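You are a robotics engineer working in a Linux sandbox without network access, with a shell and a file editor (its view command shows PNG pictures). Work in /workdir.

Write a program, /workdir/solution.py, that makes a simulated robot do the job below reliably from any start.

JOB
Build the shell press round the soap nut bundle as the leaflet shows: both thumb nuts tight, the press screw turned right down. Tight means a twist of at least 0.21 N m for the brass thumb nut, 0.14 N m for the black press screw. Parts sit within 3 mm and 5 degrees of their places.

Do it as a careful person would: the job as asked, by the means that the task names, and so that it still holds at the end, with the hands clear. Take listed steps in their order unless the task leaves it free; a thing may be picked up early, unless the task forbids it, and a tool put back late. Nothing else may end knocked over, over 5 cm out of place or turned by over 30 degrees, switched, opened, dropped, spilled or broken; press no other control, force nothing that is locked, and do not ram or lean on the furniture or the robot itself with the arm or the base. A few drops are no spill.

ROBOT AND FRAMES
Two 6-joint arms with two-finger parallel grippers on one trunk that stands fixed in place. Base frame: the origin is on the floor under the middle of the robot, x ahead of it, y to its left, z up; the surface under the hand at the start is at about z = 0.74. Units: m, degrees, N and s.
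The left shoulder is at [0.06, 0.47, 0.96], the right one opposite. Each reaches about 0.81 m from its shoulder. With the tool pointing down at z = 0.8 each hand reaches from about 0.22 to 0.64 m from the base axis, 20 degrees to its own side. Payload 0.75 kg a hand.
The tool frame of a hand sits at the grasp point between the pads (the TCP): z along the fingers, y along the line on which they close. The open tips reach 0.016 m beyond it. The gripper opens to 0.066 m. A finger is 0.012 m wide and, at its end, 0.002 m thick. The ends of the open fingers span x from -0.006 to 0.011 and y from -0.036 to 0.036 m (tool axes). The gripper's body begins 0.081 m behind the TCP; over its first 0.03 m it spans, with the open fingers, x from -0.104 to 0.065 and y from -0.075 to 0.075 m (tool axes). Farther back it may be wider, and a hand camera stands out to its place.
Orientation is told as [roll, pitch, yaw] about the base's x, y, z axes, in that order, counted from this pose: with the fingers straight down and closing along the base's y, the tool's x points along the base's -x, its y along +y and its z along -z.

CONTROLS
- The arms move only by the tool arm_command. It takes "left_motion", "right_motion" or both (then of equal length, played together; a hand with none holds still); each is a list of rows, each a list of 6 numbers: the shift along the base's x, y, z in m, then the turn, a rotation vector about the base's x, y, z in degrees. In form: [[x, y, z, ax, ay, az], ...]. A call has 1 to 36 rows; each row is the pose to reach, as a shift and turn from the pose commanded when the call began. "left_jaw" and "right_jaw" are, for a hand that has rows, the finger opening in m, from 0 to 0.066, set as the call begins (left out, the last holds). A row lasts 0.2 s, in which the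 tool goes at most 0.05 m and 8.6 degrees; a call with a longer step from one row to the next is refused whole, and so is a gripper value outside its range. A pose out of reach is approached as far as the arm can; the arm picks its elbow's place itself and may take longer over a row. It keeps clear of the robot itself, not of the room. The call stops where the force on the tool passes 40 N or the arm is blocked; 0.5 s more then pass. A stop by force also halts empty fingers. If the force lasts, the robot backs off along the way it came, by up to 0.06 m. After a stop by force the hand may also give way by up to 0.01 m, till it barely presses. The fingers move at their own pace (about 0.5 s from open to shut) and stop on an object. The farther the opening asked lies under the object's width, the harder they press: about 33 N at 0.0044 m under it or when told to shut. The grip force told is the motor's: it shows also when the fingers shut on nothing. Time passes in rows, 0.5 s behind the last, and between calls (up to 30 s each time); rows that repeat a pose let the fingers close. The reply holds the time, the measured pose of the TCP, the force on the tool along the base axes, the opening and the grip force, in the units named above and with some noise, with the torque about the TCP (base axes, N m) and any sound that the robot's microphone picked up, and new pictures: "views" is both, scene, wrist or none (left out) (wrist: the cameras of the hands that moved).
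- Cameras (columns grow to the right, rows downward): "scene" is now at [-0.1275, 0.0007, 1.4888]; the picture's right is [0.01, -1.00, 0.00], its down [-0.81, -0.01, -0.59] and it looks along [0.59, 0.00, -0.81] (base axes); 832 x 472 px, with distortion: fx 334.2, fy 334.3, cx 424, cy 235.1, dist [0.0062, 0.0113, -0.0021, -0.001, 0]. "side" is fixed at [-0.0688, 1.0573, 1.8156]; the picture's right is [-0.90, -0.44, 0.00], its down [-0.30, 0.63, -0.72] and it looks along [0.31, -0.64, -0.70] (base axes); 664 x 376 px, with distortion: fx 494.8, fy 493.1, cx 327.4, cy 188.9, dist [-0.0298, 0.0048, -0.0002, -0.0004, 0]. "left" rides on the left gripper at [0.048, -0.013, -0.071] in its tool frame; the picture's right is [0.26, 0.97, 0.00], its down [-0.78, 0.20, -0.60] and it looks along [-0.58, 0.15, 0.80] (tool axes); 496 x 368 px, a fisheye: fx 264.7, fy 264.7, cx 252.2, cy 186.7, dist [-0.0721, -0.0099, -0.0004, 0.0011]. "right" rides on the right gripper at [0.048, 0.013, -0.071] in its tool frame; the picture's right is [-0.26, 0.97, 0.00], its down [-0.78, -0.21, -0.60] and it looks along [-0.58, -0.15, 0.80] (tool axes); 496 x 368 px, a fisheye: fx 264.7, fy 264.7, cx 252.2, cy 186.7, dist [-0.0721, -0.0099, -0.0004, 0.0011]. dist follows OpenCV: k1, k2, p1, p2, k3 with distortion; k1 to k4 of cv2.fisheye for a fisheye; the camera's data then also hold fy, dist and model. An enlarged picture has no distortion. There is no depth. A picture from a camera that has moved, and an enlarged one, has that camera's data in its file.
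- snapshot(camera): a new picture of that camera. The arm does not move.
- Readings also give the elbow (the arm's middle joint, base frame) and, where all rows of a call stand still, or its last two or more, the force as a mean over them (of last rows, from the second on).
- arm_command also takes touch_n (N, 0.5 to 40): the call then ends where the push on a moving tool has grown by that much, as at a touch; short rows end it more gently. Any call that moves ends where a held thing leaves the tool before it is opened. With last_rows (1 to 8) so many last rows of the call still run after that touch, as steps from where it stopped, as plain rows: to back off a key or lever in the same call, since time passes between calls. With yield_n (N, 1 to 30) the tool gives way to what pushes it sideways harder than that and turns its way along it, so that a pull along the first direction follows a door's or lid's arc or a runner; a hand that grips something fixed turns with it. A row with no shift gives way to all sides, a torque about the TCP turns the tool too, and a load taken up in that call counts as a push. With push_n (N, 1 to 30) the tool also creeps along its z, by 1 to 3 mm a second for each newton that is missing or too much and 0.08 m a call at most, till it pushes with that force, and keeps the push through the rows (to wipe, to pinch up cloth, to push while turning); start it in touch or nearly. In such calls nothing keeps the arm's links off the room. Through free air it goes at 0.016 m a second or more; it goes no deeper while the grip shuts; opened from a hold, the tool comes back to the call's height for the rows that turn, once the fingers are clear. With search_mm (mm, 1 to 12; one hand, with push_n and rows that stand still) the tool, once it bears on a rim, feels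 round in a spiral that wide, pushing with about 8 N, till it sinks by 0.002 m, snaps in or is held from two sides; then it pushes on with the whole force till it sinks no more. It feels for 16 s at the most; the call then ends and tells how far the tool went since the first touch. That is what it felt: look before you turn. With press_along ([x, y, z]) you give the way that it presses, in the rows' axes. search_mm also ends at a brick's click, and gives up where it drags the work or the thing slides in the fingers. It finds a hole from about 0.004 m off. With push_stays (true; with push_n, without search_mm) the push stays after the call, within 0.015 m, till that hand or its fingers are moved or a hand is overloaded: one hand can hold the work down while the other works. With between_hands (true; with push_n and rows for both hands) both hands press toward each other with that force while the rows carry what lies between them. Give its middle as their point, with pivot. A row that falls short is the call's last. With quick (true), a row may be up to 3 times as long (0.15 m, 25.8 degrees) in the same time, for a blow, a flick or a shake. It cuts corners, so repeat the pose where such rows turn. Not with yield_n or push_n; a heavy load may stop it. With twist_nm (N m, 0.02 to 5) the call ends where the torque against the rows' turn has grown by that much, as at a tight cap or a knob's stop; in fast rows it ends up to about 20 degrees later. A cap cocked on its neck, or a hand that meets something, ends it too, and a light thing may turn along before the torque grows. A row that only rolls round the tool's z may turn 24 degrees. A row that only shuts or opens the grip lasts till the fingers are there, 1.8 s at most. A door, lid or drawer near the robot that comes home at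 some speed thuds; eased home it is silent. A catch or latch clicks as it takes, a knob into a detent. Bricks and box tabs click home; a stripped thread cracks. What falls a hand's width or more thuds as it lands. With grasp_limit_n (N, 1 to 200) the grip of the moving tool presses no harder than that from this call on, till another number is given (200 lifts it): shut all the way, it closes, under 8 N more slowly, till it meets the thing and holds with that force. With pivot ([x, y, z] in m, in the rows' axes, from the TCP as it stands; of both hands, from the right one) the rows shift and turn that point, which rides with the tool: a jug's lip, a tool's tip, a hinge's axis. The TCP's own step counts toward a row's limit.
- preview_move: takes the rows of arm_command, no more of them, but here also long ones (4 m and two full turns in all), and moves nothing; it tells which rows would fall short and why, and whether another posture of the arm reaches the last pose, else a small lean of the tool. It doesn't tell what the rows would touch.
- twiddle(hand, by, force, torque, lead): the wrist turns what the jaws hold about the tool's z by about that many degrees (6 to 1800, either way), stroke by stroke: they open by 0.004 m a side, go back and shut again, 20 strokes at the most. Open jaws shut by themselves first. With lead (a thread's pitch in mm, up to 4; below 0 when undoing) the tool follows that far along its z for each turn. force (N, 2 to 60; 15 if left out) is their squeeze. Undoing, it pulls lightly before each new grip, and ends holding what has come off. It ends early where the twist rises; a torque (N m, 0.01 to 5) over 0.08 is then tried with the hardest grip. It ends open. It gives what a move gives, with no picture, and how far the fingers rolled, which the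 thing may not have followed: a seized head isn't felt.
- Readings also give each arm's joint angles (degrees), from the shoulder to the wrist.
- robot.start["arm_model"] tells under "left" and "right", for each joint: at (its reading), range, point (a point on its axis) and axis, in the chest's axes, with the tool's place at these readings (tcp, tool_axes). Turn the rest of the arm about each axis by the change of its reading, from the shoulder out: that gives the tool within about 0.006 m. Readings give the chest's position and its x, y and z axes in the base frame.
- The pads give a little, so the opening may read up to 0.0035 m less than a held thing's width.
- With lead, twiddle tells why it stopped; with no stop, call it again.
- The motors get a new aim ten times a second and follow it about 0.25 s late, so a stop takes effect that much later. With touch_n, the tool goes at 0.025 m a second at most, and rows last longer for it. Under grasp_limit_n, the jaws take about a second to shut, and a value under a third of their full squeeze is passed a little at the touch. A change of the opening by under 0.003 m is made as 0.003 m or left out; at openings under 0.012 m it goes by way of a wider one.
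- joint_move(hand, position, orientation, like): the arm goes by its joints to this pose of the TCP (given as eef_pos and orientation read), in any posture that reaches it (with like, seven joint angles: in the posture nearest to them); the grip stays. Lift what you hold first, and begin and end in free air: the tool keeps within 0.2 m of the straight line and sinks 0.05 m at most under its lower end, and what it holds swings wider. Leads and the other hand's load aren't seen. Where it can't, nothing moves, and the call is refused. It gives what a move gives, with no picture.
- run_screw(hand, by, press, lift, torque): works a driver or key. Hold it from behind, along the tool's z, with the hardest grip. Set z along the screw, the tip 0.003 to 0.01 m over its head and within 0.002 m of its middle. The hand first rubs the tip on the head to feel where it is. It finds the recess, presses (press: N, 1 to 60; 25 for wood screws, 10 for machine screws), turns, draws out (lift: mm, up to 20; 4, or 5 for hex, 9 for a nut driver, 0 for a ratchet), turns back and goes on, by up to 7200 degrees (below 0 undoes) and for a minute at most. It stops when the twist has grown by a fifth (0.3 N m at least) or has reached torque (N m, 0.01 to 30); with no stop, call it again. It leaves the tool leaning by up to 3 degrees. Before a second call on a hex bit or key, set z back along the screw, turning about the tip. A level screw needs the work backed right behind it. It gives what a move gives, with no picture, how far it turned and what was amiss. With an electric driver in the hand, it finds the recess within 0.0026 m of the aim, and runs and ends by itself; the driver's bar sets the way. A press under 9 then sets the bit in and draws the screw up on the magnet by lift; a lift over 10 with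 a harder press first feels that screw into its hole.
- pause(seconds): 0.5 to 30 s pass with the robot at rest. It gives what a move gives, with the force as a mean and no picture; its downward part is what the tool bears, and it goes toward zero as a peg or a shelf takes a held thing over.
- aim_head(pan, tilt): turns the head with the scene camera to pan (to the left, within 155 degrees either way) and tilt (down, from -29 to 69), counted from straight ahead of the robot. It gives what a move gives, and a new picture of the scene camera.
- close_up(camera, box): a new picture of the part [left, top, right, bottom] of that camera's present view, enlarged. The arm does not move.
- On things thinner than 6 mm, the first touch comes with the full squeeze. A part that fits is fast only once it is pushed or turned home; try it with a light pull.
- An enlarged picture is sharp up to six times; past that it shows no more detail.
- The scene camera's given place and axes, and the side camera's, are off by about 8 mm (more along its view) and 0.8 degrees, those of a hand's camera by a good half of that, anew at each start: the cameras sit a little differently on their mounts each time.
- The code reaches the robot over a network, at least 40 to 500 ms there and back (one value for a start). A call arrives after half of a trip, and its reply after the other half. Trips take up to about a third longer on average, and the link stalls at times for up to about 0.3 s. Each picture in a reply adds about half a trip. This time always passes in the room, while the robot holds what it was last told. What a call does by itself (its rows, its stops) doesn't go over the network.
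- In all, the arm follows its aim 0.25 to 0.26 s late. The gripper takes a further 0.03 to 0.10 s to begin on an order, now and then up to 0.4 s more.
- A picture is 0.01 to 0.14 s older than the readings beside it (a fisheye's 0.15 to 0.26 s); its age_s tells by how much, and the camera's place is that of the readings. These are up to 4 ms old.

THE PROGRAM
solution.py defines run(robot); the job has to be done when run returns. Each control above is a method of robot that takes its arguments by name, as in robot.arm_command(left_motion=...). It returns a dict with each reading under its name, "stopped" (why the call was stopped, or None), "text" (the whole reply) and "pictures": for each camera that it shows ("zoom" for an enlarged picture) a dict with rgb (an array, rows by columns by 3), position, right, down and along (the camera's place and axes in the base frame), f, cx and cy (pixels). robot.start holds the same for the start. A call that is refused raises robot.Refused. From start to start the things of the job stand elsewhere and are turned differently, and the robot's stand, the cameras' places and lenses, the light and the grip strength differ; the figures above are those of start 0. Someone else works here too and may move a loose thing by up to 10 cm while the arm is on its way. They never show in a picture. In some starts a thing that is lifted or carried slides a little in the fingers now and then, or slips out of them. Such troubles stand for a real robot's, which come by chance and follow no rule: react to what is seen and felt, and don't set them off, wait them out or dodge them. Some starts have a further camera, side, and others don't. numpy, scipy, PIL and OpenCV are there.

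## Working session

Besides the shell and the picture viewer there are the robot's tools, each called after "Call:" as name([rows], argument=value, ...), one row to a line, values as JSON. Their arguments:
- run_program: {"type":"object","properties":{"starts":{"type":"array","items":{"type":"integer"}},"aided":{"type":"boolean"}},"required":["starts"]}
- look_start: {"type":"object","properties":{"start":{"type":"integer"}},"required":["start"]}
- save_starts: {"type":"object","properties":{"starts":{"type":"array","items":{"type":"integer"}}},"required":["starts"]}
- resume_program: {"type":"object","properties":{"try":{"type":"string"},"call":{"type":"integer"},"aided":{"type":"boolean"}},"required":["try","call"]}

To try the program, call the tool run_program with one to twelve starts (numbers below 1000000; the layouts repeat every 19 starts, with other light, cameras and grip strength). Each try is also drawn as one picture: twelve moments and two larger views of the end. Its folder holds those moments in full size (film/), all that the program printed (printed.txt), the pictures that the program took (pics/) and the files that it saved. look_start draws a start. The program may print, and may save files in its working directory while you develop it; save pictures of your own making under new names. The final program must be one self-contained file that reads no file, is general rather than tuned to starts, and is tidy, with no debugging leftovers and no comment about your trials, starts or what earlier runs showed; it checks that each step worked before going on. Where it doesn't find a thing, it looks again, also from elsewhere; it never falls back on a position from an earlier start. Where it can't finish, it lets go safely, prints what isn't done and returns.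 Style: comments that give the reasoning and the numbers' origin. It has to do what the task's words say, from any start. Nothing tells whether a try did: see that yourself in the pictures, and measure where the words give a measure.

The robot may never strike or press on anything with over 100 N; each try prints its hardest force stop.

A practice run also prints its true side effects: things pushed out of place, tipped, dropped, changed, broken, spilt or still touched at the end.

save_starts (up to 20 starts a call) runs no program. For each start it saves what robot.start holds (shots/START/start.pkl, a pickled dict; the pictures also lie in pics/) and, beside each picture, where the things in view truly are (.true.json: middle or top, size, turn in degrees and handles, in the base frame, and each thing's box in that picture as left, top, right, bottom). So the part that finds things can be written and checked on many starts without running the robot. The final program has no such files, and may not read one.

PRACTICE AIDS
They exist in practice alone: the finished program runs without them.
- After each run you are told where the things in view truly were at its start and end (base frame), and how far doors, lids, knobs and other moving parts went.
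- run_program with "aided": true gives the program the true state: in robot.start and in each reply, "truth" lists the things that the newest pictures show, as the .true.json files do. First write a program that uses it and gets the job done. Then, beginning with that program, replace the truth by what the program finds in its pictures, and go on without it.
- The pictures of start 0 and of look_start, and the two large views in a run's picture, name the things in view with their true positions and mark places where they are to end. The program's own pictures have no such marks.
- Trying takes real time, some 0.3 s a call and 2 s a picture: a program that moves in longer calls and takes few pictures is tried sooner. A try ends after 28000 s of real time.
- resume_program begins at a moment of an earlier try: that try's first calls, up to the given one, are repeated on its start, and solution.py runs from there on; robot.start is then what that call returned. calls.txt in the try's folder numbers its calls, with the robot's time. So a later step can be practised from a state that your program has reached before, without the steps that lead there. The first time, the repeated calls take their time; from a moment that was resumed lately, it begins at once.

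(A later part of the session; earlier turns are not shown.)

```bash
cd /workdir && wc -l src/*.py && cat src/job.py
```

```text
   221 src/arm.py
   388 src/cell.py
   157 src/eyes.py
   286 src/find.py
   218 src/fit.py
   353 src/geom.py
   456 src/job.py
   136 src/kin.py
   102 src/parts.py
  2317 total


# ----------------------------------------------------------------------------
# The job
# ----------------------------------------------------------------------------

SPIN = 160 * DEG  # a stroke on a thread runs from -SPIN to SPIN; the last joint ends at 180 degrees
FULL_GRIP = 200   # the value of grasp_limit_n that lifts the limit


class Job:
    """The steps of the leaflet."""

    def __init__(self, robot):
        self.motion = Motion(robot)
        self.arms = self.motion.arms
        self.cell = Cell(self.arms)
        self.eyes = Eyes(self.motion, self.cell)

    # Moving about

    @staticmethod
    def rest_pose(arm):
        """In front of the shoulder, out of the head camera's view of the table."""
        return pose((0.25, -0.5 * arm.side, 1.05), DOWN)

    def at_rest(self, arm):
        return np.linalg.norm(arm.hand.position - self.rest_pose(arm)[:3, 3]) < 0.05

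    def park(self, arms):
        for arm in arms:
            if not self.at_rest(arm):
                self.travel(arm, self.rest_pose(arm))

    def make_way_for(self, arm):
        self.park([other for other in self.arms if other is not arm])

    def travel(self, arm, T, opening=None):
        path = self.cell.route(arm, T, max(arm.opening, opening or 0))
        self.motion.follow({arm: path}, speed=0.7 if arm.held else 1.0, jaws=opening, hold=2)
        self.check_hold(arm)

    def shift(self, arm, way):
        """A short straight move that gives way towards the shoulder where the arm's reach ends."""
        self.motion.move(arm, arm.linkage.drawn_in(shifted(arm.hand.pose, way), 0.985), speed=0.3, hold=2)

    def settle(self, arm, T, within, point=PAD, tries=5):
        """Brings a point of the hand to its place at T; within is the miss allowed along each tool axis in mm."""
        self.motion.move(arm, T, speed=0.3, hold=1)
        for number in range(tries):
            if arm.miss(T, within, point) < 1 + 0.15 * number:
                break
            self.motion.peck(arm, T, -T[:3, 2] * 5 * MM)

    @staticmethod
    def check_hold(arm):
        if arm.held and not arm.grips(arm.held):
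            part = arm.let_go()
            part.lose()
            raise Setback('the %s is not in the %s hand' % (part.name, arm.name))

    def overview(self):
        self.park(self.arms)
        self.eyes.survey()

    def prepare(self):
        for arm in self.arms:
            self.motion.anchor(arm)
        self.motion.follow({arm: [arm.joints_for(self.rest_pose(arm))] for arm in self.arms}, jaws=45 * MM, hold=3)
        for arm in self.arms:
            self.eyes.calibrate(arm)
        self.eyes.survey()

    # Step 1: the frame

    def bring_frame(self, margin=18 * MM):
        frame = self.cell.frame
        for _ in range(6):
            if self.cell.frame_in_place(margin):
                frame.pose = pose((*frame.position[:2], TABLE), about_z(heading(frame.pose[:, 0])))
                return
            self.park(self.arms)
            ways, stages = self.cell.plan_drag()
            self.take_posts(ways)
            self.drag(ways, stages)
            self.leave_posts(list(ways))
            self.overview()
        raise Setback('the frame does not come to where the arms can work on it')

    def take_posts(self, ways):
        frame = self.cell.frame
        for arm, way in ways.items():
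            self.travel(arm, post_grip(frame.pose, arm, *way) @ pose((0, 0, -80 * MM)), 40 * MM)
            self.eyes.look(arm, frame)
            self.motion.move(arm, post_grip(frame.pose, arm, *way) @ pose((0, 0, -40 * MM)), speed=0.5, hold=2)
            self.eyes.look(arm, frame)
            self.settle(arm, post_grip(frame.pose, arm, *way), (3, 2, 3))
        self.motion.jaws(ways, 0.0)
        if not self.on_posts(ways):
            raise Setback('a hand missed its post')

    @staticmethod
    def on_posts(arms):
        return all(11 * MM < arm.opening < 17 * MM for arm in arms)  # a post is 14 mm thick

    def drag(self, ways, stages):
        """Slides the frame along the stages as far as these grips go. The soft arms trail their command, so they
        are led by an imagined frame that is moved on by what the real one still lacks."""
        cell, frame, steered = self.cell, self.cell.frame, len(ways) == 2
        start = led = frame.pose
        offsets = {arm: arm.hand.position - post_grip(start, arm, *way)[:3, 3] for arm, way in ways.items()}

        def to_go(T):
            return np.linalg.norm((stages[-1] - T)[:2, 3])

        def headings():
            return np.array([heading(frame.pose[:3, :3].T @ arm.hand.axis) for arm in ways])

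        first = headings()
        for number in range(24 if steered else 3):
            aim = next((T for T in stages if to_go(T) < to_go(frame.pose) - 20 * MM), stages[-1])
            lack, lead = difference(aim, frame.pose), difference(led, frame.pose)
            if to_go(frame.pose) < 5 * MM and abs(lack[5]) < 5 * DEG or np.linalg.norm(lead[:2]) > 35 * MM:
                break
            share = 30 * MM / max(np.linalg.norm(lack[:2]), 37 * MM)
            turn = np.clip(0.8 * lack[5], -18 * DEG - lead[5], 18 * DEG - lead[5]) * steered
            step = np.r_[lack[:2] * share, -lead[2], 0, 0, turn]
            led, real = nudged(led, step), nudged(frame.pose, step)
            if number and not (cell.hands_apart(real, ways, 6 * MM) and all(
                    cell.can_hold(real, arm, way, 6 * MM) and arm.strain(post_grip(led, arm, *way)) < math.inf
                    for arm, way in ways.items())):
                break
            try:
                self.motion.follow({arm: arm.straight(shifted(post_grip(led, arm, *way), offsets[arm]))
                                    for arm, way in ways.items()}, speed=0.3, touching=True)
            except Setback:  # a post has slipped out, or the frame has met something: look again
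                break
            posts = {way[0]: arm.hand.position - 3 * MM * arm.hand.axis - offsets[arm] for arm, way in ways.items()}
            axes = about_z(heading(posts[1] - posts[-1])) if steered else start[:3, :3]
            middle = np.mean([at - post * POST * axes[:, 0] for post, at in posts.items()], axis=0)
            frame.pose = pose((*middle[:2], surface([cell.board], middle)), axes)
            # A post that turns between the pads rolls towards the tips, by 5 mm in 40 degrees.
            if not self.on_posts(ways) or np.abs(wrap(headings() - first)).max() > 35 * DEG:
                break

    def leave_posts(self, arms):
        self.motion.relax(arms)
        self.motion.jaws(arms, 40 * MM)
        self.motion.follow({arm: arm.straight(arm.hand.pose @ pose((0, 0, -60 * MM))) for arm in arms}, speed=0.5)

    # Steps 2 to 9: taking the parts and putting them in

    def seek(self, part):
        """Looks for a missing part again from the head, and then from each side of the table with the hands."""
        self.overview()
        for (y, turn), arm in itertools.product(((-0.15, 0), (-0.15, 50), (-0.35, 0), (-0.4, 70)), self.arms):
            if part.found:
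                break
            self.make_way_for(arm)
            self.travel(arm, pose((0.26, arm.side * y, 1.02), tool_axes(arm.side * turn * DEG)), Arm.OPEN)
            with contextlib.suppress(Setback):  # too little that is known shows from there
                self.eyes.survey_from(arm)
        if not part.found:
            raise Setback('the %s is nowhere in sight' % part.name)

    def pick(self, arm, part, grasp, T):
        """Takes the part with the hand at about T. Returns False if from close by it lies otherwise than planned."""
        planned, clear = T @ inv(grasp), part.depth(grasp)

        def grip(back=0.0):
            return part.like(part.pose, planned) @ grasp @ pose((0, 0, -back))

        self.make_way_for(arm)
        self.travel(arm, grip(clear + 36 * MM), part.opening(grasp))
        self.eyes.look(arm, part)
        if angle_between(part.axis, planned[:3, 2]) > 12 * DEG:
            return False
        self.motion.move(arm, grip(clear + 3 * MM), speed=0.4, hold=2)
        self.eyes.look(arm, part)
        spare = (part.opening(grasp) - part.width(grasp)) / 2 / MM
        if arm.miss(grip(clear), (5, spare / 3, 10)) > 1:
            self.settle(arm, grip(clear), (3, spare / 3, 4))
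        self.settle(arm, grip(), (1.6, 2, 1.5))
        self.motion.jaws([arm], 0.0)
        arm.take(part)
        self.check_hold(arm)
        self.shift(arm, UP * 35 * MM)
        self.check_hold(arm)
        return True

    @staticmethod
    def hand_for(arm, place, planned):
        """The hand's pose, turned as planned, that brings the held part to the place."""
        part = arm.held
        return part.like(place, planned @ part.local) @ inv(part.local)

    def set_down(self, arm, place, planned):
        def at(height):
            return shifted(self.hand_for(arm, place, planned), UP * height)

        self.travel(arm, at(25 * MM))
        with contextlib.suppress(Setback):  # the soft arm also finds the table unseen
            self.eyes.look(arm)
        self.settle(arm, at(6 * MM), (3, 3, 3))
        self.motion.move(arm, at(-3 * MM), speed=0.1, touching=True, hold=1)
        part = self.release(arm)
        if place[2, 2] > 0.99:
            self.eyes.look(arm, part)
        else:  # let go tilted, it has dropped one way or the other
            part.lose()

    def release(self, arm):
        self.check_hold(arm)
        self.motion.relax([arm])
        part = arm.let_go()
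        self.open_and_leave(arm, part)
        return part

    def open_and_leave(self, arm, part):
        self.motion.jaws([arm], part.width(arm.grasp_on(part)) + 14 * MM)
        self.shift(arm, -arm.hand.axis * (part.depth(arm.grasp_on(part)) + 22 * MM))

    @staticmethod
    def viewpoint(arm, part, T):
        """T, or for the bridge, which hides the frame from straight above, a pose that looks past its edge."""
        return arm.linkage.drawn_in(T @ pose((0, -arm.side * 30 * MM, 0)), 0.985) if part.name == 'bridge' else T

    def line_up(self, arm, planned):
        """Holds the part a little over its mate and looks at both. Returns the hand's pose for fitting it,
        which is another than planned if the part has swung in the fingers."""
        cell, part = self.cell, arm.held
        seat, rise = cell.fitting(part)
        for _ in range(3):
            above = self.hand_for(arm, cell.seat(part, part.entry + 14 * MM), planned)
            self.travel(arm, self.viewpoint(arm, part, above))
            self.eyes.look(arm)
            if angle_between(self.hand_for(arm, seat, planned)[:3, 2], planned[:3, 2]) < 5 * DEG:
                return planned
            cost, planned = cell.best_grip(arm, part, seat, arm.grasp_on(part), rise)
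            if cost == math.inf:
                break
        raise Setback('the %s sits too crooked in the hand' % part.name)

    def insert(self, arm, planned):
        """Brings the held part over its seat and into its mate, trying again where it lands on the rim."""
        cell, part = self.cell, arm.held
        within = 0.9, 0.9, 2.5  # the fits have about 1 mm of play

        def at(height):
            return self.hand_for(arm, shifted(cell.seat(part), np.r_[aside, height]), planned)

        def press(height, speed=0.1):
            self.motion.move(arm, at(height), speed=speed, touching=True, hold=1)
            self.check_hold(arm)
            return cell.off_seat(part)[:2]

        for number in range(10):
            # From the fourth try on, the aim goes round by the golden angle.
            aside = (number > 2) * 1.1 * MM * np.array([math.cos(2.4 * number), math.sin(2.4 * number)])
            if number % 3 == 0:
                planned = self.line_up(arm, planned)
            self.settle(arm, at(part.entry + 4 * MM), within, part.local[:3, 3], tries=3)
            if number % 3 == 0 and part.name != 'bridge':
                self.eyes.look(arm)
                if arm.miss(at(part.entry + 3 * MM), (0.9, 0.9, 4), part.local[:3, 3]) > 1:
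                    self.settle(arm, at(part.entry + 3 * MM), within, part.local[:3, 3], tries=3)
            sideways, height = press(max(part.entry - 8 * MM, part.let_go - 5 * MM))
            if part.name == 'nut':  # it sinks only 1.5 mm onto its stud, but cannot stay on top if this well centred
                if height < part.entry - 1.2 * MM or height < part.entry + 0.5 * MM and sideways < 1.1 * MM:
                    return
            elif height < part.entry - 3 * MM:
                depth = part.entry - part.let_go
                if depth > 7 * MM:
                    height = press(part.let_go - (0 if part.name == 'bundle' else 4 * MM), speed=0.15)[1]
                if height < part.let_go + max(depth / 4, 3 * MM):
                    return
        raise Setback('the %s does not go into its place' % part.name)

    def check_placed(self, arm, part):
        """Looks whether the part sits on its seat, or on the start of its thread."""
        if part.name == 'bridge':
            self.motion.move(arm, self.viewpoint(arm, part, arm.hand.pose), speed=0.3, hold=2)
        part.hang_on(self.cell.frame)
        try:
            self.eyes.look(arm, part)
            part.placed = self.cell.sits(part, part.stays)
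        finally:
            if not part.placed:
                part.hang_on(None)
        return part.placed

    def hover(self, part):
        """Brings an open hand upright over the part on the frame."""
        arm, T = self.cell.plan_over_seat(part)
        self.make_way_for(arm)
        self.travel(arm, shifted(T, UP * (part.depth(part.grasp()) + 16 * MM)), part.across + 16 * MM)
        return arm

    def bring(self, part):
        for _ in range(8):
            if not part.found:
                self.seek(part)
            if part.strayed and np.linalg.norm(self.cell.off_seat(part)[:2]) < part.stays + 8 * MM:
                with contextlib.suppress(Setback):  # dropped onto its seat, it may sit well as it is
                    if self.check_placed(self.hover(part), part):
                        return
            arm, grasp, T, place, planned = self.cell.plan(part)
            if not self.pick(arm, part, grasp, T):
                continue
            if place is not None:
                self.set_down(arm, place, planned)
                continue
            self.insert(arm, planned)
            self.release(arm)
            if part.name == 'bundle':  # it has fallen the last of the way
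                part.pose = self.cell.seat(part)
            if self.check_placed(arm, part):
                return
        raise Setback('the %s does not come to sit right' % part.name)

    # Steps 8 and 9: the threads

    def take_hold(self, arm, part, spin, force):
        """Opens, turns the hand to spin, and takes the part where it has got to on its thread."""
        self.motion.roll(arm, spin, 23 * DEG, wait=3, jaws=part.across + 16 * MM)
        self.eyes.look(arm, part)
        grasp = part.grasp()
        T = part.like(pose(part.position), arm.hand.pose @ inv(grasp)) @ grasp
        if arm.miss(T, (1.5, 2.5, 2.2)) > 1:
            self.settle(arm, T, (1.5, 2.5, 2.2))
        self.motion.jaws([arm], 0.0, force)
        if not arm.grips(part):
            raise Setback('the hand has missed the %s' % part.name)

    def run_down(self, arm, part):
        """Turns the part, stroke by stroke, till it bears. The grip is light, so that the pads slip first there."""
        heights = []
        for _ in range(20):
            self.take_hold(arm, part, -SPIN, 17)
            # The arm stands alike at each look, so its own readings best tell how far the part has come down.
            heights.append(apply(arm.read @ inv(arm.hand.pose), part.position)[2])
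            near = self.cell.off_seat(part)[1] < 3.5 * MM
            part.captive |= near or heights[0] - heights[-1] > 1.5 * MM
            # Three strokes make 3.3 mm on the nuts' thread and 4.7 mm on the screw's.
            if len(heights) > 3 and heights[-4] - heights[-1] < 1.2 * MM:
                if near:  # it bears, but the pads slip before the twist shows
                    return
                if not part.captive:  # it is to be put on afresh
                    part.placed = part.strayed = False
                    part.hang_on(None)
                raise Setback('the %s does not run on its thread' % part.name)
            # A stop comes 0.25 s late, so the strokes are slower where the seat may come.
            stopped = self.motion.roll(arm, SPIN, (9 if near else 16) * DEG, twist_nm=0.09)
            self.motion.relax([arm])
            if stopped and near:
                return
        raise Setback('the %s does not come to bear' % part.name)

    def wrench(self, arm, part, by, step, **options):
        """Takes the part afresh with the full grip, and turns the hand by so many degrees, step degrees a row.
        Returns whether the twist stopped it, and the twist read at the end."""
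        self.take_hold(arm, part, min(arm.expected[5], 100 * DEG), FULL_GRIP)
        stopped = self.motion.roll(arm, arm.expected[5] + by * DEG, step * DEG, **options)
        twist = arm.twist
        self.motion.relax([arm])
        return stopped, twist

    def tighten(self, arm, part):
        """Twists till the robot has stopped twice at 0.065 N m more than is asked, which covers the wrist's friction.

        From where a part bears, that takes some 20 degrees; in a long turn that slips, the hand rolls off it.
        The pads hold about 0.009 N m for each newton of grip on a nut, so a weak grip slips near the twist asked.
        They hold more in a brisk turn, and under a lasting twist the nut creeps on by about 0.1 degrees a second.
        """
        stops, twists = 0, []
        while len(twists) < 2 + stops:
            stopped, twist = self.wrench(arm, part, 28, 1, twist_nm=part.twist + 0.065)
            stops += stopped
            if stops == 2:
                return
            twists.append(twist)
        if part.name != 'nut' or not stops and max(twists) < 0.11:  # turning freely, it reads up to 0.05
            raise Setback('the %s is not tight yet' % part.name)
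        self.wrench(arm, part, 48, 24)
        for _ in range(4):
            self.wrench(arm, part, 20, 0.2)

    def screw_on(self, part):
        arm = self.hover(part)
        self.run_down(arm, part)
        self.tighten(arm, part)
        self.open_and_leave(arm, part)
        self.eyes.look(arm, part)
        self.motion.anchor(arm)
        if not self.cell.sits(part, 0):
            raise Setback('the %s is not right down' % part.name)

    # The whole

    def fit(self, part):
        self.bring_frame(margin=28 * MM)  # once it is there, it is only fetched back if it has been moved
        if not part.placed:
            self.bring(part)
        if part.twist:
            self.screw_on(part)
        part.bed_down()

    def withdraw(self, arm):
        """Takes a hand away from whatever it was at; only a loose part that it holds comes along."""
        with contextlib.suppress(Setback):
            self.check_hold(arm)
        self.motion.relax([arm])
        if not arm.held:
            self.motion.jaws([arm], arm.opening + 16 * MM)
        self.shift(arm, (UP if arm.held else -arm.hand.axis) * 55 * MM)
        self.motion.anchor(arm)

    def recover(self):
        """Empties the hands and looks afresh at where everything is."""
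        for arm in self.arms:
            if not self.at_rest(arm):
                self.withdraw(arm)
        self.overview()
        for arm in self.arms:
            if arm.held:
                self.set_down(arm, *self.cell.plan_put_aside(arm))

    @staticmethod
    def persist(step, recover, attempts=9):
        """Does a step; after a setback, recovers and tries again."""
        for attempt in range(1, attempts + 1):
            try:
                if attempt > 1:
                    recover()
                return step()
            except Setback:
                if attempt == attempts:
                    raise

    def run(self):
        try:
            self.persist(self.prepare, lambda: None)
            self.persist(self.bring_frame, self.recover)
            for part in self.cell.parts:
                self.persist(functools.partial(self.fit, part), self.recover)
        except Setback as setback:
            left = ', '.join(part.name for part in self.cell.parts if not part.fitted)
            print('The press is not finished: %s. Still to fit: %s.' % (setback, left))
            with contextlib.suppress(Setback):
                self.recover()
        with contextlib.suppress(Setback):
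            self.persist(lambda: self.park(self.arms), self.recover)


def run(robot):
    Job(robot).run()
```

```bash
cd /workdir && cat src/cell.py
```

```text
# ----------------------------------------------------------------------------
# What is where, and how a hand can get at it
# ----------------------------------------------------------------------------

# Where the frame is delivered, an upright hand does not reach over it. On the strip of table between the robot
# and the board both arms do, and a little to the right of the middle the right one reaches both posts.
STATION = 0.26, -0.04
STAGES = 8  # the frame's way there is checked at so many poses, about 35 mm apart

# Degrees between the tool and a part's axis; the large ones are for a part that has fallen over.
LEANS = [0] + [side * lean for lean in (8, 15, 22, 30, 38, 45, 52, 58, 75, 90, 105, 120, 135, 150, 165)
               for side in (1, -1)]
# The bridge may lie rolled against its rests. Up to 22 degrees askew, the slope of its diagonal, a squeeze rights it.
SKEWS = 0, 10, -10, 18, -18
# Where a full grip is beyond reach or would put a leaning finger on the table, the hand stays back by so many mm.
BACKS = 0, 2.5, 5


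class Part(Body):
    """A loose part. Given in mm: its size across and the height where it is gripped, its seat on the frame, and
    how far above the seat it first meets its mate. lean is how many degrees the tool may lean to fit it,
    and twist how tight it is to be, in N m, if it has a thread."""

    def __init__(self, name, shape, across, grip, seat, entry, lean, twist=0.0):
        super().__init__(name, shape)
        self.across, self.grip, self.entry, self.lean, self.twist = across * MM, grip * MM, entry * MM, lean, twist
        self.seat = pose(np.array(seat) * MM)
        self.any_turn = name != 'bridge'
        self.has_play = self.any_turn and not twist  # on its seat, it may lie a millimetre or two off centre
        # How far above its seat it is let go. The fingers do not fit into the basket with the bundle, and
        # a threaded part only goes on as far as the start of its thread, where it stays.
        self.let_go = {'bundle': 37, 'nut': 7.5, 'screw': 11.5}.get(name, 0) * MM
        self.stays = self.let_go if twist else 0.0
        self.found = False    # its pose is known
        self.strayed = False  # it has been lost since a hand's camera saw it, so it may lie any way up
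        self.placed = False   # it sits on its seat or on the start of its thread
        self.captive = False  # it has been seen to run down its thread
        self.fitted = False

    def grasp(self, lean=0, skew=0, back=0):
        """The tool's pose in the part's axes. The jaws close square to the part's axis, or so many degrees askew;
        then they bear on two of its edges, and go a little deeper to reach the lower one.
        From underneath, the ram's disc covers its stem, and is taken instead."""
        axes = rot([skew * DEG, 0, 0]) @ tool_axes(0, lean * DEG)
        height = 4 * MM if self.name == 'ram' and abs(lean) > 90 else self.grip - abs(skew) / 6 * MM
        return pose(UP * height - axes @ (PAD + UP * back * MM), axes)

    def width(self, grasp):
        by_disc = self.name == 'ram' and apply(grasp, PAD)[2] < 14 * MM
        return 42 * MM if by_disc else self.across

    def opening(self, grasp):
        return min(self.width(grasp) + 24 * MM, Arm.OPEN)

    def depth(self, grasp):
        """How far the fingertips reach past the nearest point of the part, but for the bridge's far ends."""
        return TIP - apply(inv(grasp), self.shape.skin[np.abs(self.shape.skin[:, 0]) < 35 * MM])[:, 2].min()

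    def like(self, goal, near):
        """The goal, turned about its axis as close to near as the part's symmetry allows."""
        turn = heading(goal[:3, :3].T @ swing(near[:3, 2], goal[:3, 2]) @ near[:3, 0])
        return goal @ pose(axes=about_z(turn if self.any_turn else round(turn / math.pi) * math.pi))

    def bed_down(self):
        """Counts the part as fitted: from now on it is known to lie level, at its seat's height."""
        aside = (self.local - self.seat)[:3, 3] * (1, 1, 0) * self.has_play
        self.local, self.fitted = shifted(self.like(self.seat, self.local), aside), True

    def lose(self):
        self.hang_on(None)
        self.found, self.placed, self.strayed = False, False, True


def kit():
    """The parts in the leaflet's order. Each seat is the sum of the heights of what lies under it."""
    nut = nut_shape()
    return [Part('cup', cup_shape(), 59, 32, (0, 0, 16), 5, 22),
            Part('sieve', sieve_shape(), 59, 11.5, (0, 0, 54), 6, 15),
            Part('basket', basket_shape(), 48, 36, (0, 0, 64), 6, 22),
            Part('bundle', bundle_shape(), 39, 16, (0, 0, 64), 48, 15),
            Part('ram', ram_shape(), 18, 24.5, (0, 0, 94), 18, 15),
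            Part('bridge', bridge_shape(), 30, 7, (0, 0, 129.6), 21, 15),
            Part('nut', nut, 27.6, 9, (66, 0, 141.4), 9.2, 22, twist=0.21),
            Part('nut', nut, 27.6, 9, (-66, 0, 141.4), 9.2, 22, twist=0.21),
            Part('screw', screw_shape(), 43, 44.5, (0, 0, 125.5), 17.5, 22, twist=0.14)]


def post_grip(frame, arm, post, height, lean, aside):
    """The hand on a post, leaning away from its shoulder; the post lies well inside the fingertips."""
    at = apply(frame, (post * POST, 0, height))
    return pose(at, tool_axes(heading(at - arm.linkage.shoulder) + aside, lean)) @ pose((0, 0, 3 * MM))


class Cell:
    """The things on the table and the arms among them."""

    def __init__(self, arms):
        self.arms = arms
        self.board, self.frame, self.parts = Body('board', board_shape()), Body('frame', frame_shape()), kit()
        self.leaflet = Body('leaflet', Shape().block((-240, 180, 0), (240, 400, 350)), parent=self.board)
        stands = Shape().block((161, -103, 8), (239, -67, 18)).tube(0, 10, 8, 30, (200, 80))
        self.stands = Body('stands', stands, parent=self.board)
        # The table, and the box round the arms' base plate that the robot keeps its hands out of. preview_move
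        # shows that box to end at x = 168 and z = 840; the rest is for the error of the arms' readings.
        self.room = Body('room', Shape().block((-500, -1000, 0), (1500, 1000, TABLE / MM))
                         .block((-500, -600, 0), (185, 600, 845)))

    def standing(self):
        """Everything whose place is known and that no hand holds."""
        held = [arm.held for arm in self.arms]
        return [self.board, self.frame] + [part for part in self.parts if part.found and part not in held]

    def scenery(self):
        """Everything that can hide something."""
        return self.standing() + [body for arm in self.arms for body in (*arm.fingers, arm.held) if body]

    def obstacles(self, but=None):
        return [body for body in self.standing()[1:] if body is not but]

    def seat(self, part, above=0.0):
        return shifted(self.frame.pose @ part.seat, UP * above)

    def off_seat(self, part):
        """The part's offset from its seat: sideways, upwards, and the tilt."""
        off = inv(self.seat(part)) @ part.pose
        return np.linalg.norm(off[:2, 3]), off[2, 3], angle_between(off[:3, 2], UP)

    def sits(self, part, above):
        """Whether the part is so far above its seat, within the job's 3 mm and 5 degrees. The bundle need only lie
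        roughly upright in the basket, which centres it within 2.6 mm: the ram cannot sit unless it has levelled it."""
        sideways, height, tilt = np.array(self.off_seat(part)) / ((3, 3, 7) if part.name == 'bundle' else 1)
        return math.hypot(sideways, height - above) < 2.8 * MM and tilt < 4.5 * DEG

    # Clearances

    def gaps(self, bodies, obstacles):
        """The clearance of each of the bodies from the fixtures (first) and from each of the obstacles."""
        table = []
        for body in bodies:
            fixed = min(other.shape.distance(apply(inv(other.pose) @ body.pose, body.shape.skin))
                        for other in (self.room, self.board, self.leaflet))
            table.append([fixed] + [gap(body, other) for other in obstacles])
        return np.array(table)

    def crowding(self, arm, T, way, opening, obstacles):
        """A cost for how near the hand comes to things at T and on its way there; infinite if it hits them."""
        worst = np.min([self.gaps(arm.stand_ins(shifted(T, way * share), opening), obstacles)
                        for share in (0, 0.5, 1)], axis=0) / MM
        bulk, fingers = worst[:2], worst[2:]
        if bulk.min() < 6 or fingers.min() < 0.3:
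            return math.inf
        return ((np.maximum(25 - bulk, 0) / 10) ** 2).sum() + ((np.maximum(12 - fingers, 0) / 8) ** 2).sum()

    def route(self, arm, T, opening):
        """Joint angles that take the hand up, over everything and down to T."""
        load = arm.held and (arm.held.shape, arm.held.local)
        other = next(other for other in self.arms if other is not arm)
        obstacles, start = self.obstacles() + other.stand_ins(other.hand.pose, other.opening), arm.hand.pose

        def clearance(path):
            poses = [arm.error.true(arm.linkage.forward(q)) for q in path]
            return min(self.gaps(arm.stand_ins(at, opening, load), obstacles).min() for at in poses)

        wanted = 22 * MM  # a fast move lags and cuts corners by about half of this
        first, last = (min(clearance([q]), wanted) for q in (arm.expected, arm.joints_for(T)))
        if last < -4 * MM:
            raise Setback('the %s hand has no room where it is to go' % arm.name)
        offers = []
        for height in min(start[2, 3], T[2, 3]) + np.arange(0, 0.3, 0.03):
            up, over = (arm.linkage.drawn_in(shifted(at, UP * max(height - at[2, 3], 0)),
                                             max(arm.linkage.stretch(at), 0.95)) for at in (start, T))
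            rising, falling = arm.straight(up), arm.straight(T, over)
            steps = np.linalg.norm(difference(over, up) * np.repeat([1, 0.1], 3)) / 0.02
            across = list(np.linspace(rising[-1], arm.joints_for(over), 3 + int(steps))[1:])
            spare = clearance(across) - wanted
            if spare > -15 * MM:
                spare = min(spare, clearance(rising) - first + 3 * MM, clearance(falling) - last + 3 * MM)
            if min(q[4] for q in rising + falling) < min(3 * DEG, arm.expected[4] - 1 * DEG):  # a straight wrist
                spare -= 10 * MM
            offers.append((spare, rising + across + falling))
            if spare > 0:
                break
        spare, path = max(offers, key=lambda offer: offer[0])
        if spare < -12 * MM:
            raise Setback('the %s hand has no clear way' % arm.name)
        return path

    # Grips on the parts

    def best_grip(self, arm, part, place, grasp, rise=0.0):
        """The cost and pose of the best way for an arm to hold the part at a place: the grasp, at any turn about
        the part's axis. With a rise the part is lowered that far; otherwise the hand comes along its fingers."""
        offers = []
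        for turn in np.arange(0, 360, 10 if part.any_turn else 180) * DEG:
            T = place @ pose(axes=about_z(turn)) @ grasp
            way = UP * rise if rise else -T[:3, 2] * 60 * MM
            strain = arm.strain(T) if T[2, 2] < -0.45 else math.inf  # a flatter hand lies on the table
            if strain < math.inf:
                offers.append((max(strain, arm.strain(shifted(T, way))), T, way))
        best, obstacles = (math.inf, None), self.obstacles(but=part)
        for strain, T, way in sorted(offers, key=lambda offer: offer[0]):
            if strain >= best[0]:
                break
            cost = strain + self.crowding(arm, T, way, part.opening(grasp), obstacles)
            if cost < best[0]:
                best = cost, T
        return best[0] + (angle_between(grasp[:3, 2], -UP) / (20 * DEG)) ** 2, best[1]

    def grips(self, part, place, ways, rise=0.0):
        """The ways (an arm and a grasp's figures) that can hold the part at a place, with their cost and pose."""
        found = {way: self.best_grip(way[0], part, place, part.grasp(*way[1:]), rise) for way in ways}
        return {way: grip for way, grip in found.items() if grip[0] < math.inf}

    def ways(self, most, skews=(0,), backs=(0,)):
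        return [way for way in itertools.product(self.arms, LEANS, skews, backs) if abs(way[1]) <= most]

    def picks(self, part):
        """The eight best ways to take the part as it lies; a shallow grip is the less safe one."""
        ways = self.ways(180, (0,), BACKS) if part.any_turn else self.ways(45, SKEWS, BACKS)
        found = [(way, (cost + way[3] / 2, T)) for way, (cost, T) in self.grips(part, part.pose, ways).items()]
        return dict(sorted(found, key=lambda item: item[1][0])[:8])

    def fitting(self, part):
        """Where the part is let go on the frame, and from how far above that it comes."""
        return self.seat(part, part.let_go), part.entry - part.let_go + 10 * MM

    def free_places(self, part):
        """Flat places where the part can stand clear of everything else, the roomiest and nearest first."""
        middle, others = self.board.position, self.obstacles(but=part) + [self.stands]
        offers = []
        for xy in grid((STATION[0], middle[1] - 0.28), (middle[0] + 0.06, middle[1] + 0.28), 35 * MM):
            for axes in [np.eye(3)] if part.any_turn else [about_z(a * DEG) for a in (0, 45, 90, 135)]:
                trial = Body('trial', part.shape, pose(stood([self.board], part.shape, axes, xy), axes))
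                within = inside(self.board, apply(trial.pose, part.shape.skin))
                astride = within.min() < 8 * MM and within.max() > -8 * MM
                room = 0 if astride else min(gap(trial, other, 0.06) for other in others)
                if room > 25 * MM:
                    offers.append((np.linalg.norm(xy - (0.36, 0)) / 0.15 - min(room, 0.06) / 0.02, trial.pose))
        return [T for _, T in sorted(offers, key=lambda offer: offer[0])]

    def stopovers(self, part, picks, places, tilt, onward_ways):
        """Offers to set the part down so many degrees tilted, where another grip can take it on.

        From under 45 degrees a part drops back onto its foot, but for the screw, whose foot is its tip.
        """
        offers, count = [], 0
        for upright, turn in itertools.product(places, range(0, 360, 30) if 0 < tilt < 180 else [0]):
            axes = rot(about_z(turn * DEG)[:, 1] * tilt * DEG) @ upright[:3, :3]
            place = pose(stood([self.board], part.shape, axes, upright[:2, 3]), axes)
            rest = upright if tilt < 45 else place
            drop = apply(place, part.shape.middle)[2] - apply(rest, part.shape.middle)[2]
            downs = self.grips(part, place, picks) if drop < 15 * MM else {}
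            onward = downs and self.grips(part, rest, onward_ways)
            if onward:
                count += 1
                further = drop / (3 * MM) + min(cost for cost, _ in onward.values())
                offers += [(picks[way][0] + cost + further, way, picks[way][1], place, T)
                           for way, (cost, T) in downs.items()]
            if count == 6:
                break
        return offers

    def plan(self, part):
        """How to move the part next: arm, grasp, the hand's pose at the part, the part's next place (None for
        its seat) and the hand's pose there. If no one grip serves both ends, it is set down in between, as
        nearly upright as the wrist can turn it."""
        seat, rise = self.fitting(part)
        fits = self.grips(part, seat, self.ways(part.lean), rise)
        offers = [(cost + fits[way][0], way, T, None, fits[way][1])
                  for way, (cost, T) in self.grips(part, part.pose, fits).items()]
        if fits and not offers:
            picks = self.picks(part)
            places = self.free_places(part) if picks else []
            tilts = {'bridge': [12, 20], 'screw': [66, 90, 180]}.get(part.name, [20, 40, 70, 90, 100, 180])
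            for tilt in [0] + tilts:
                onward = self.ways(tilt - 35) if tilt > 45 else [way for way in fits if abs(way[1]) < 10]
                offers = offers or self.stopovers(part, picks, places[:10] if tilt else places, tilt, onward)
        if not offers:
            raise Setback('no arm can bring the %s to its place' % part.name)
        _, (arm, *figures), *poses = min(offers, key=lambda offer: offer[0])
        return arm, part.grasp(*figures), *poses

    def plan_put_aside(self, arm):
        """A place for the held part, and the hand's pose there."""
        for tilt, upright in itertools.product((0, 40, 90), self.free_places(arm.held)):
            axes = about_z(heading(upright[:3, 3] - arm.linkage.shoulder)) @ about_y(tilt * DEG)
            place = pose(stood([self.board], arm.held.shape, axes, upright[:2, 3]), axes) if tilt else upright
            cost, T = self.best_grip(arm, arm.held, place, arm.grasp_on(arm.held))
            if cost < math.inf:
                return place, T
        raise Setback('there is no room to put the %s down' % arm.held.name)

    def plan_over_seat(self, part):
        """The arm that stands best upright over the part on the frame, and its hand's pose."""
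        grips = self.grips(part, self.seat(part, part.let_go), self.ways(0))
        if not grips:
            raise Setback('no arm reaches over the %s' % part.name)
        (arm, *_), (_, T) = min(grips.items(), key=lambda item: item[1][0])
        return arm, T

    # Dragging the frame

    def frame_in_place(self, margin):
        """Whether the frame is off the board, with its posts abreast, within margin of the places it may be given."""
        frame = self.frame
        off = np.abs(frame.position[:2] - STATION - (0, 7.5 * MM)) - (0, 22.5 * MM)
        on_board = inside(self.board, apply(frame.pose, frame.shape.skin)).max() > -2 * MM
        return off.max() < margin and abs(frame.pose[0, 0]) * POST < margin and not on_board

    def drag_path(self, post):
        """A cost, and the stages by which the frame comes to its station with this post to the left.
        The path may bow and end a little aside, and the frame may turn early or late, so that it shoves nothing."""
        others = [part for part in self.standing()[2:] if part.parent is None] + [self.stands]
        points = np.vstack([apply(body.pose, body.shape.skin) for body in others])
        offers = []
        for aside, bow, haste in itertools.product((0, 15, -15, 30), (0, 0.12, -0.12, 0.24, -0.24), (1, 0.5, 2)):
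            goal = pose((STATION[0], STATION[1] + aside * MM, TABLE), about_z(post * math.pi / 2))
            shift, turn = difference(goal, self.frame.pose).reshape(2, 3)
            stages = [nudged(self.frame.pose, np.r_[shift * s + np.cross(UP, shift) * bow * math.sin(math.pi * s),
                                                    turn * s ** haste]) for s in np.linspace(0, 1, STAGES + 1)[1:]]
            room = np.array([-inside(Body('trial', self.frame.shape, T), points).max() for T in stages])
            shoving = np.maximum(12 - room / MM, 0) / 6
            cost = shoving.sum() + 4 * shoving[-1] + abs(aside) / 10 + abs(bow) * 8 + (haste != 1) + 8 * abs(turn[2])
            offers.append((cost, stages))
        return min(offers, key=lambda offer: offer[0])

    def post_grips(self, arm, post):
        """The ways for an arm to hold a post of the frame, low down so that dragging does not tip it."""
        grips = []
        for height, lean, aside in itertools.product((70, 82), (24, 30, 37, 45, 55), (0, 12, -12, 24, -24)):
            way = (post, height * MM, lean * DEG, aside * DEG)
            T = post_grip(self.frame.pose, arm, *way)
            strain = max(arm.strain(T), arm.strain(T @ pose((0, 0, -80 * MM))))
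            if strain < math.inf:
                crowding = self.crowding(arm, T, -T[:3, 2] * 50 * MM, 40 * MM, self.obstacles())
                grips.append((strain + crowding + (height - 70) / 10, way))
        return [grip for grip in grips if grip[0] < math.inf]

    def can_hold(self, frame, arm, way, margin):
        """Whether, with the frame at that pose, the hand on its post is in reach and clear of things."""
        T = post_grip(frame, arm, *way)
        if arm.strain(T) == math.inf:
            return False
        now, self.frame.pose = self.frame.pose, frame
        gaps = self.gaps(arm.stand_ins(T, 40 * MM), self.obstacles())
        self.frame.pose = now
        return gaps[:2].min() > margin / 3 and gaps[2:].min() > 0

    @staticmethod
    def hands_apart(frame, ways, margin):
        hands = [arm.stand_ins(post_grip(frame, arm, *way), 40 * MM) for arm, way in ways.items()]
        return len(hands) == 1 or all(gap(a, b) > margin for a, b in itertools.product(*hands))

    def plan_drag(self):
        """The hands' grips on the posts and the frame's stages. Best are two hands that can go all the way;
        one alone cannot steer, and only brings the far post into reach."""
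        left, right = self.arms
        grips = {(arm, post): self.post_grips(arm, post) for arm in self.arms for post in (1, -1)}
        offers = []
        for post in (1, -1):
            path_cost, stages = self.drag_path(post)

            def options(arm, held):
                return [(cost, leading(lambda T: self.can_hold(T, arm, way, 12 * MM), stages), {arm: way})
                        for cost, way in grips[arm, held]]

            lefts, rights = options(left, post), options(right, -post)
            offers += [(path_cost + a + b, min(m, n), {**one, **other}, stages)
                       for a, m, one in lefts for b, n, other in rights]
            offers += [(path_cost + cost + 100, n, ways, stages) for cost, n, ways in lefts + rights]
        # Each stage short of the goal costs 5. The hands' gap to each other can only shorten the way further.
        best = math.inf, None, None
        for cost, count, ways, stages in sorted(offers, key=lambda offer: offer[0] - 5 * offer[1]):
            if cost - 5 * count >= best[0]:
                break
            count = leading(lambda T: self.hands_apart(T, ways, 12 * MM), [self.frame.pose] + stages[:count]) - 1
            if count > 0 and cost - 5 * count < best[0]:
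                best = cost - 5 * count, ways, stages
        if best[0] == math.inf:
            raise Setback('no hand reaches a post of the frame')
        return best[1:]


def leading(test, items):
    """How many of the first items pass the test."""
    return len(list(itertools.takewhile(test, items)))
```

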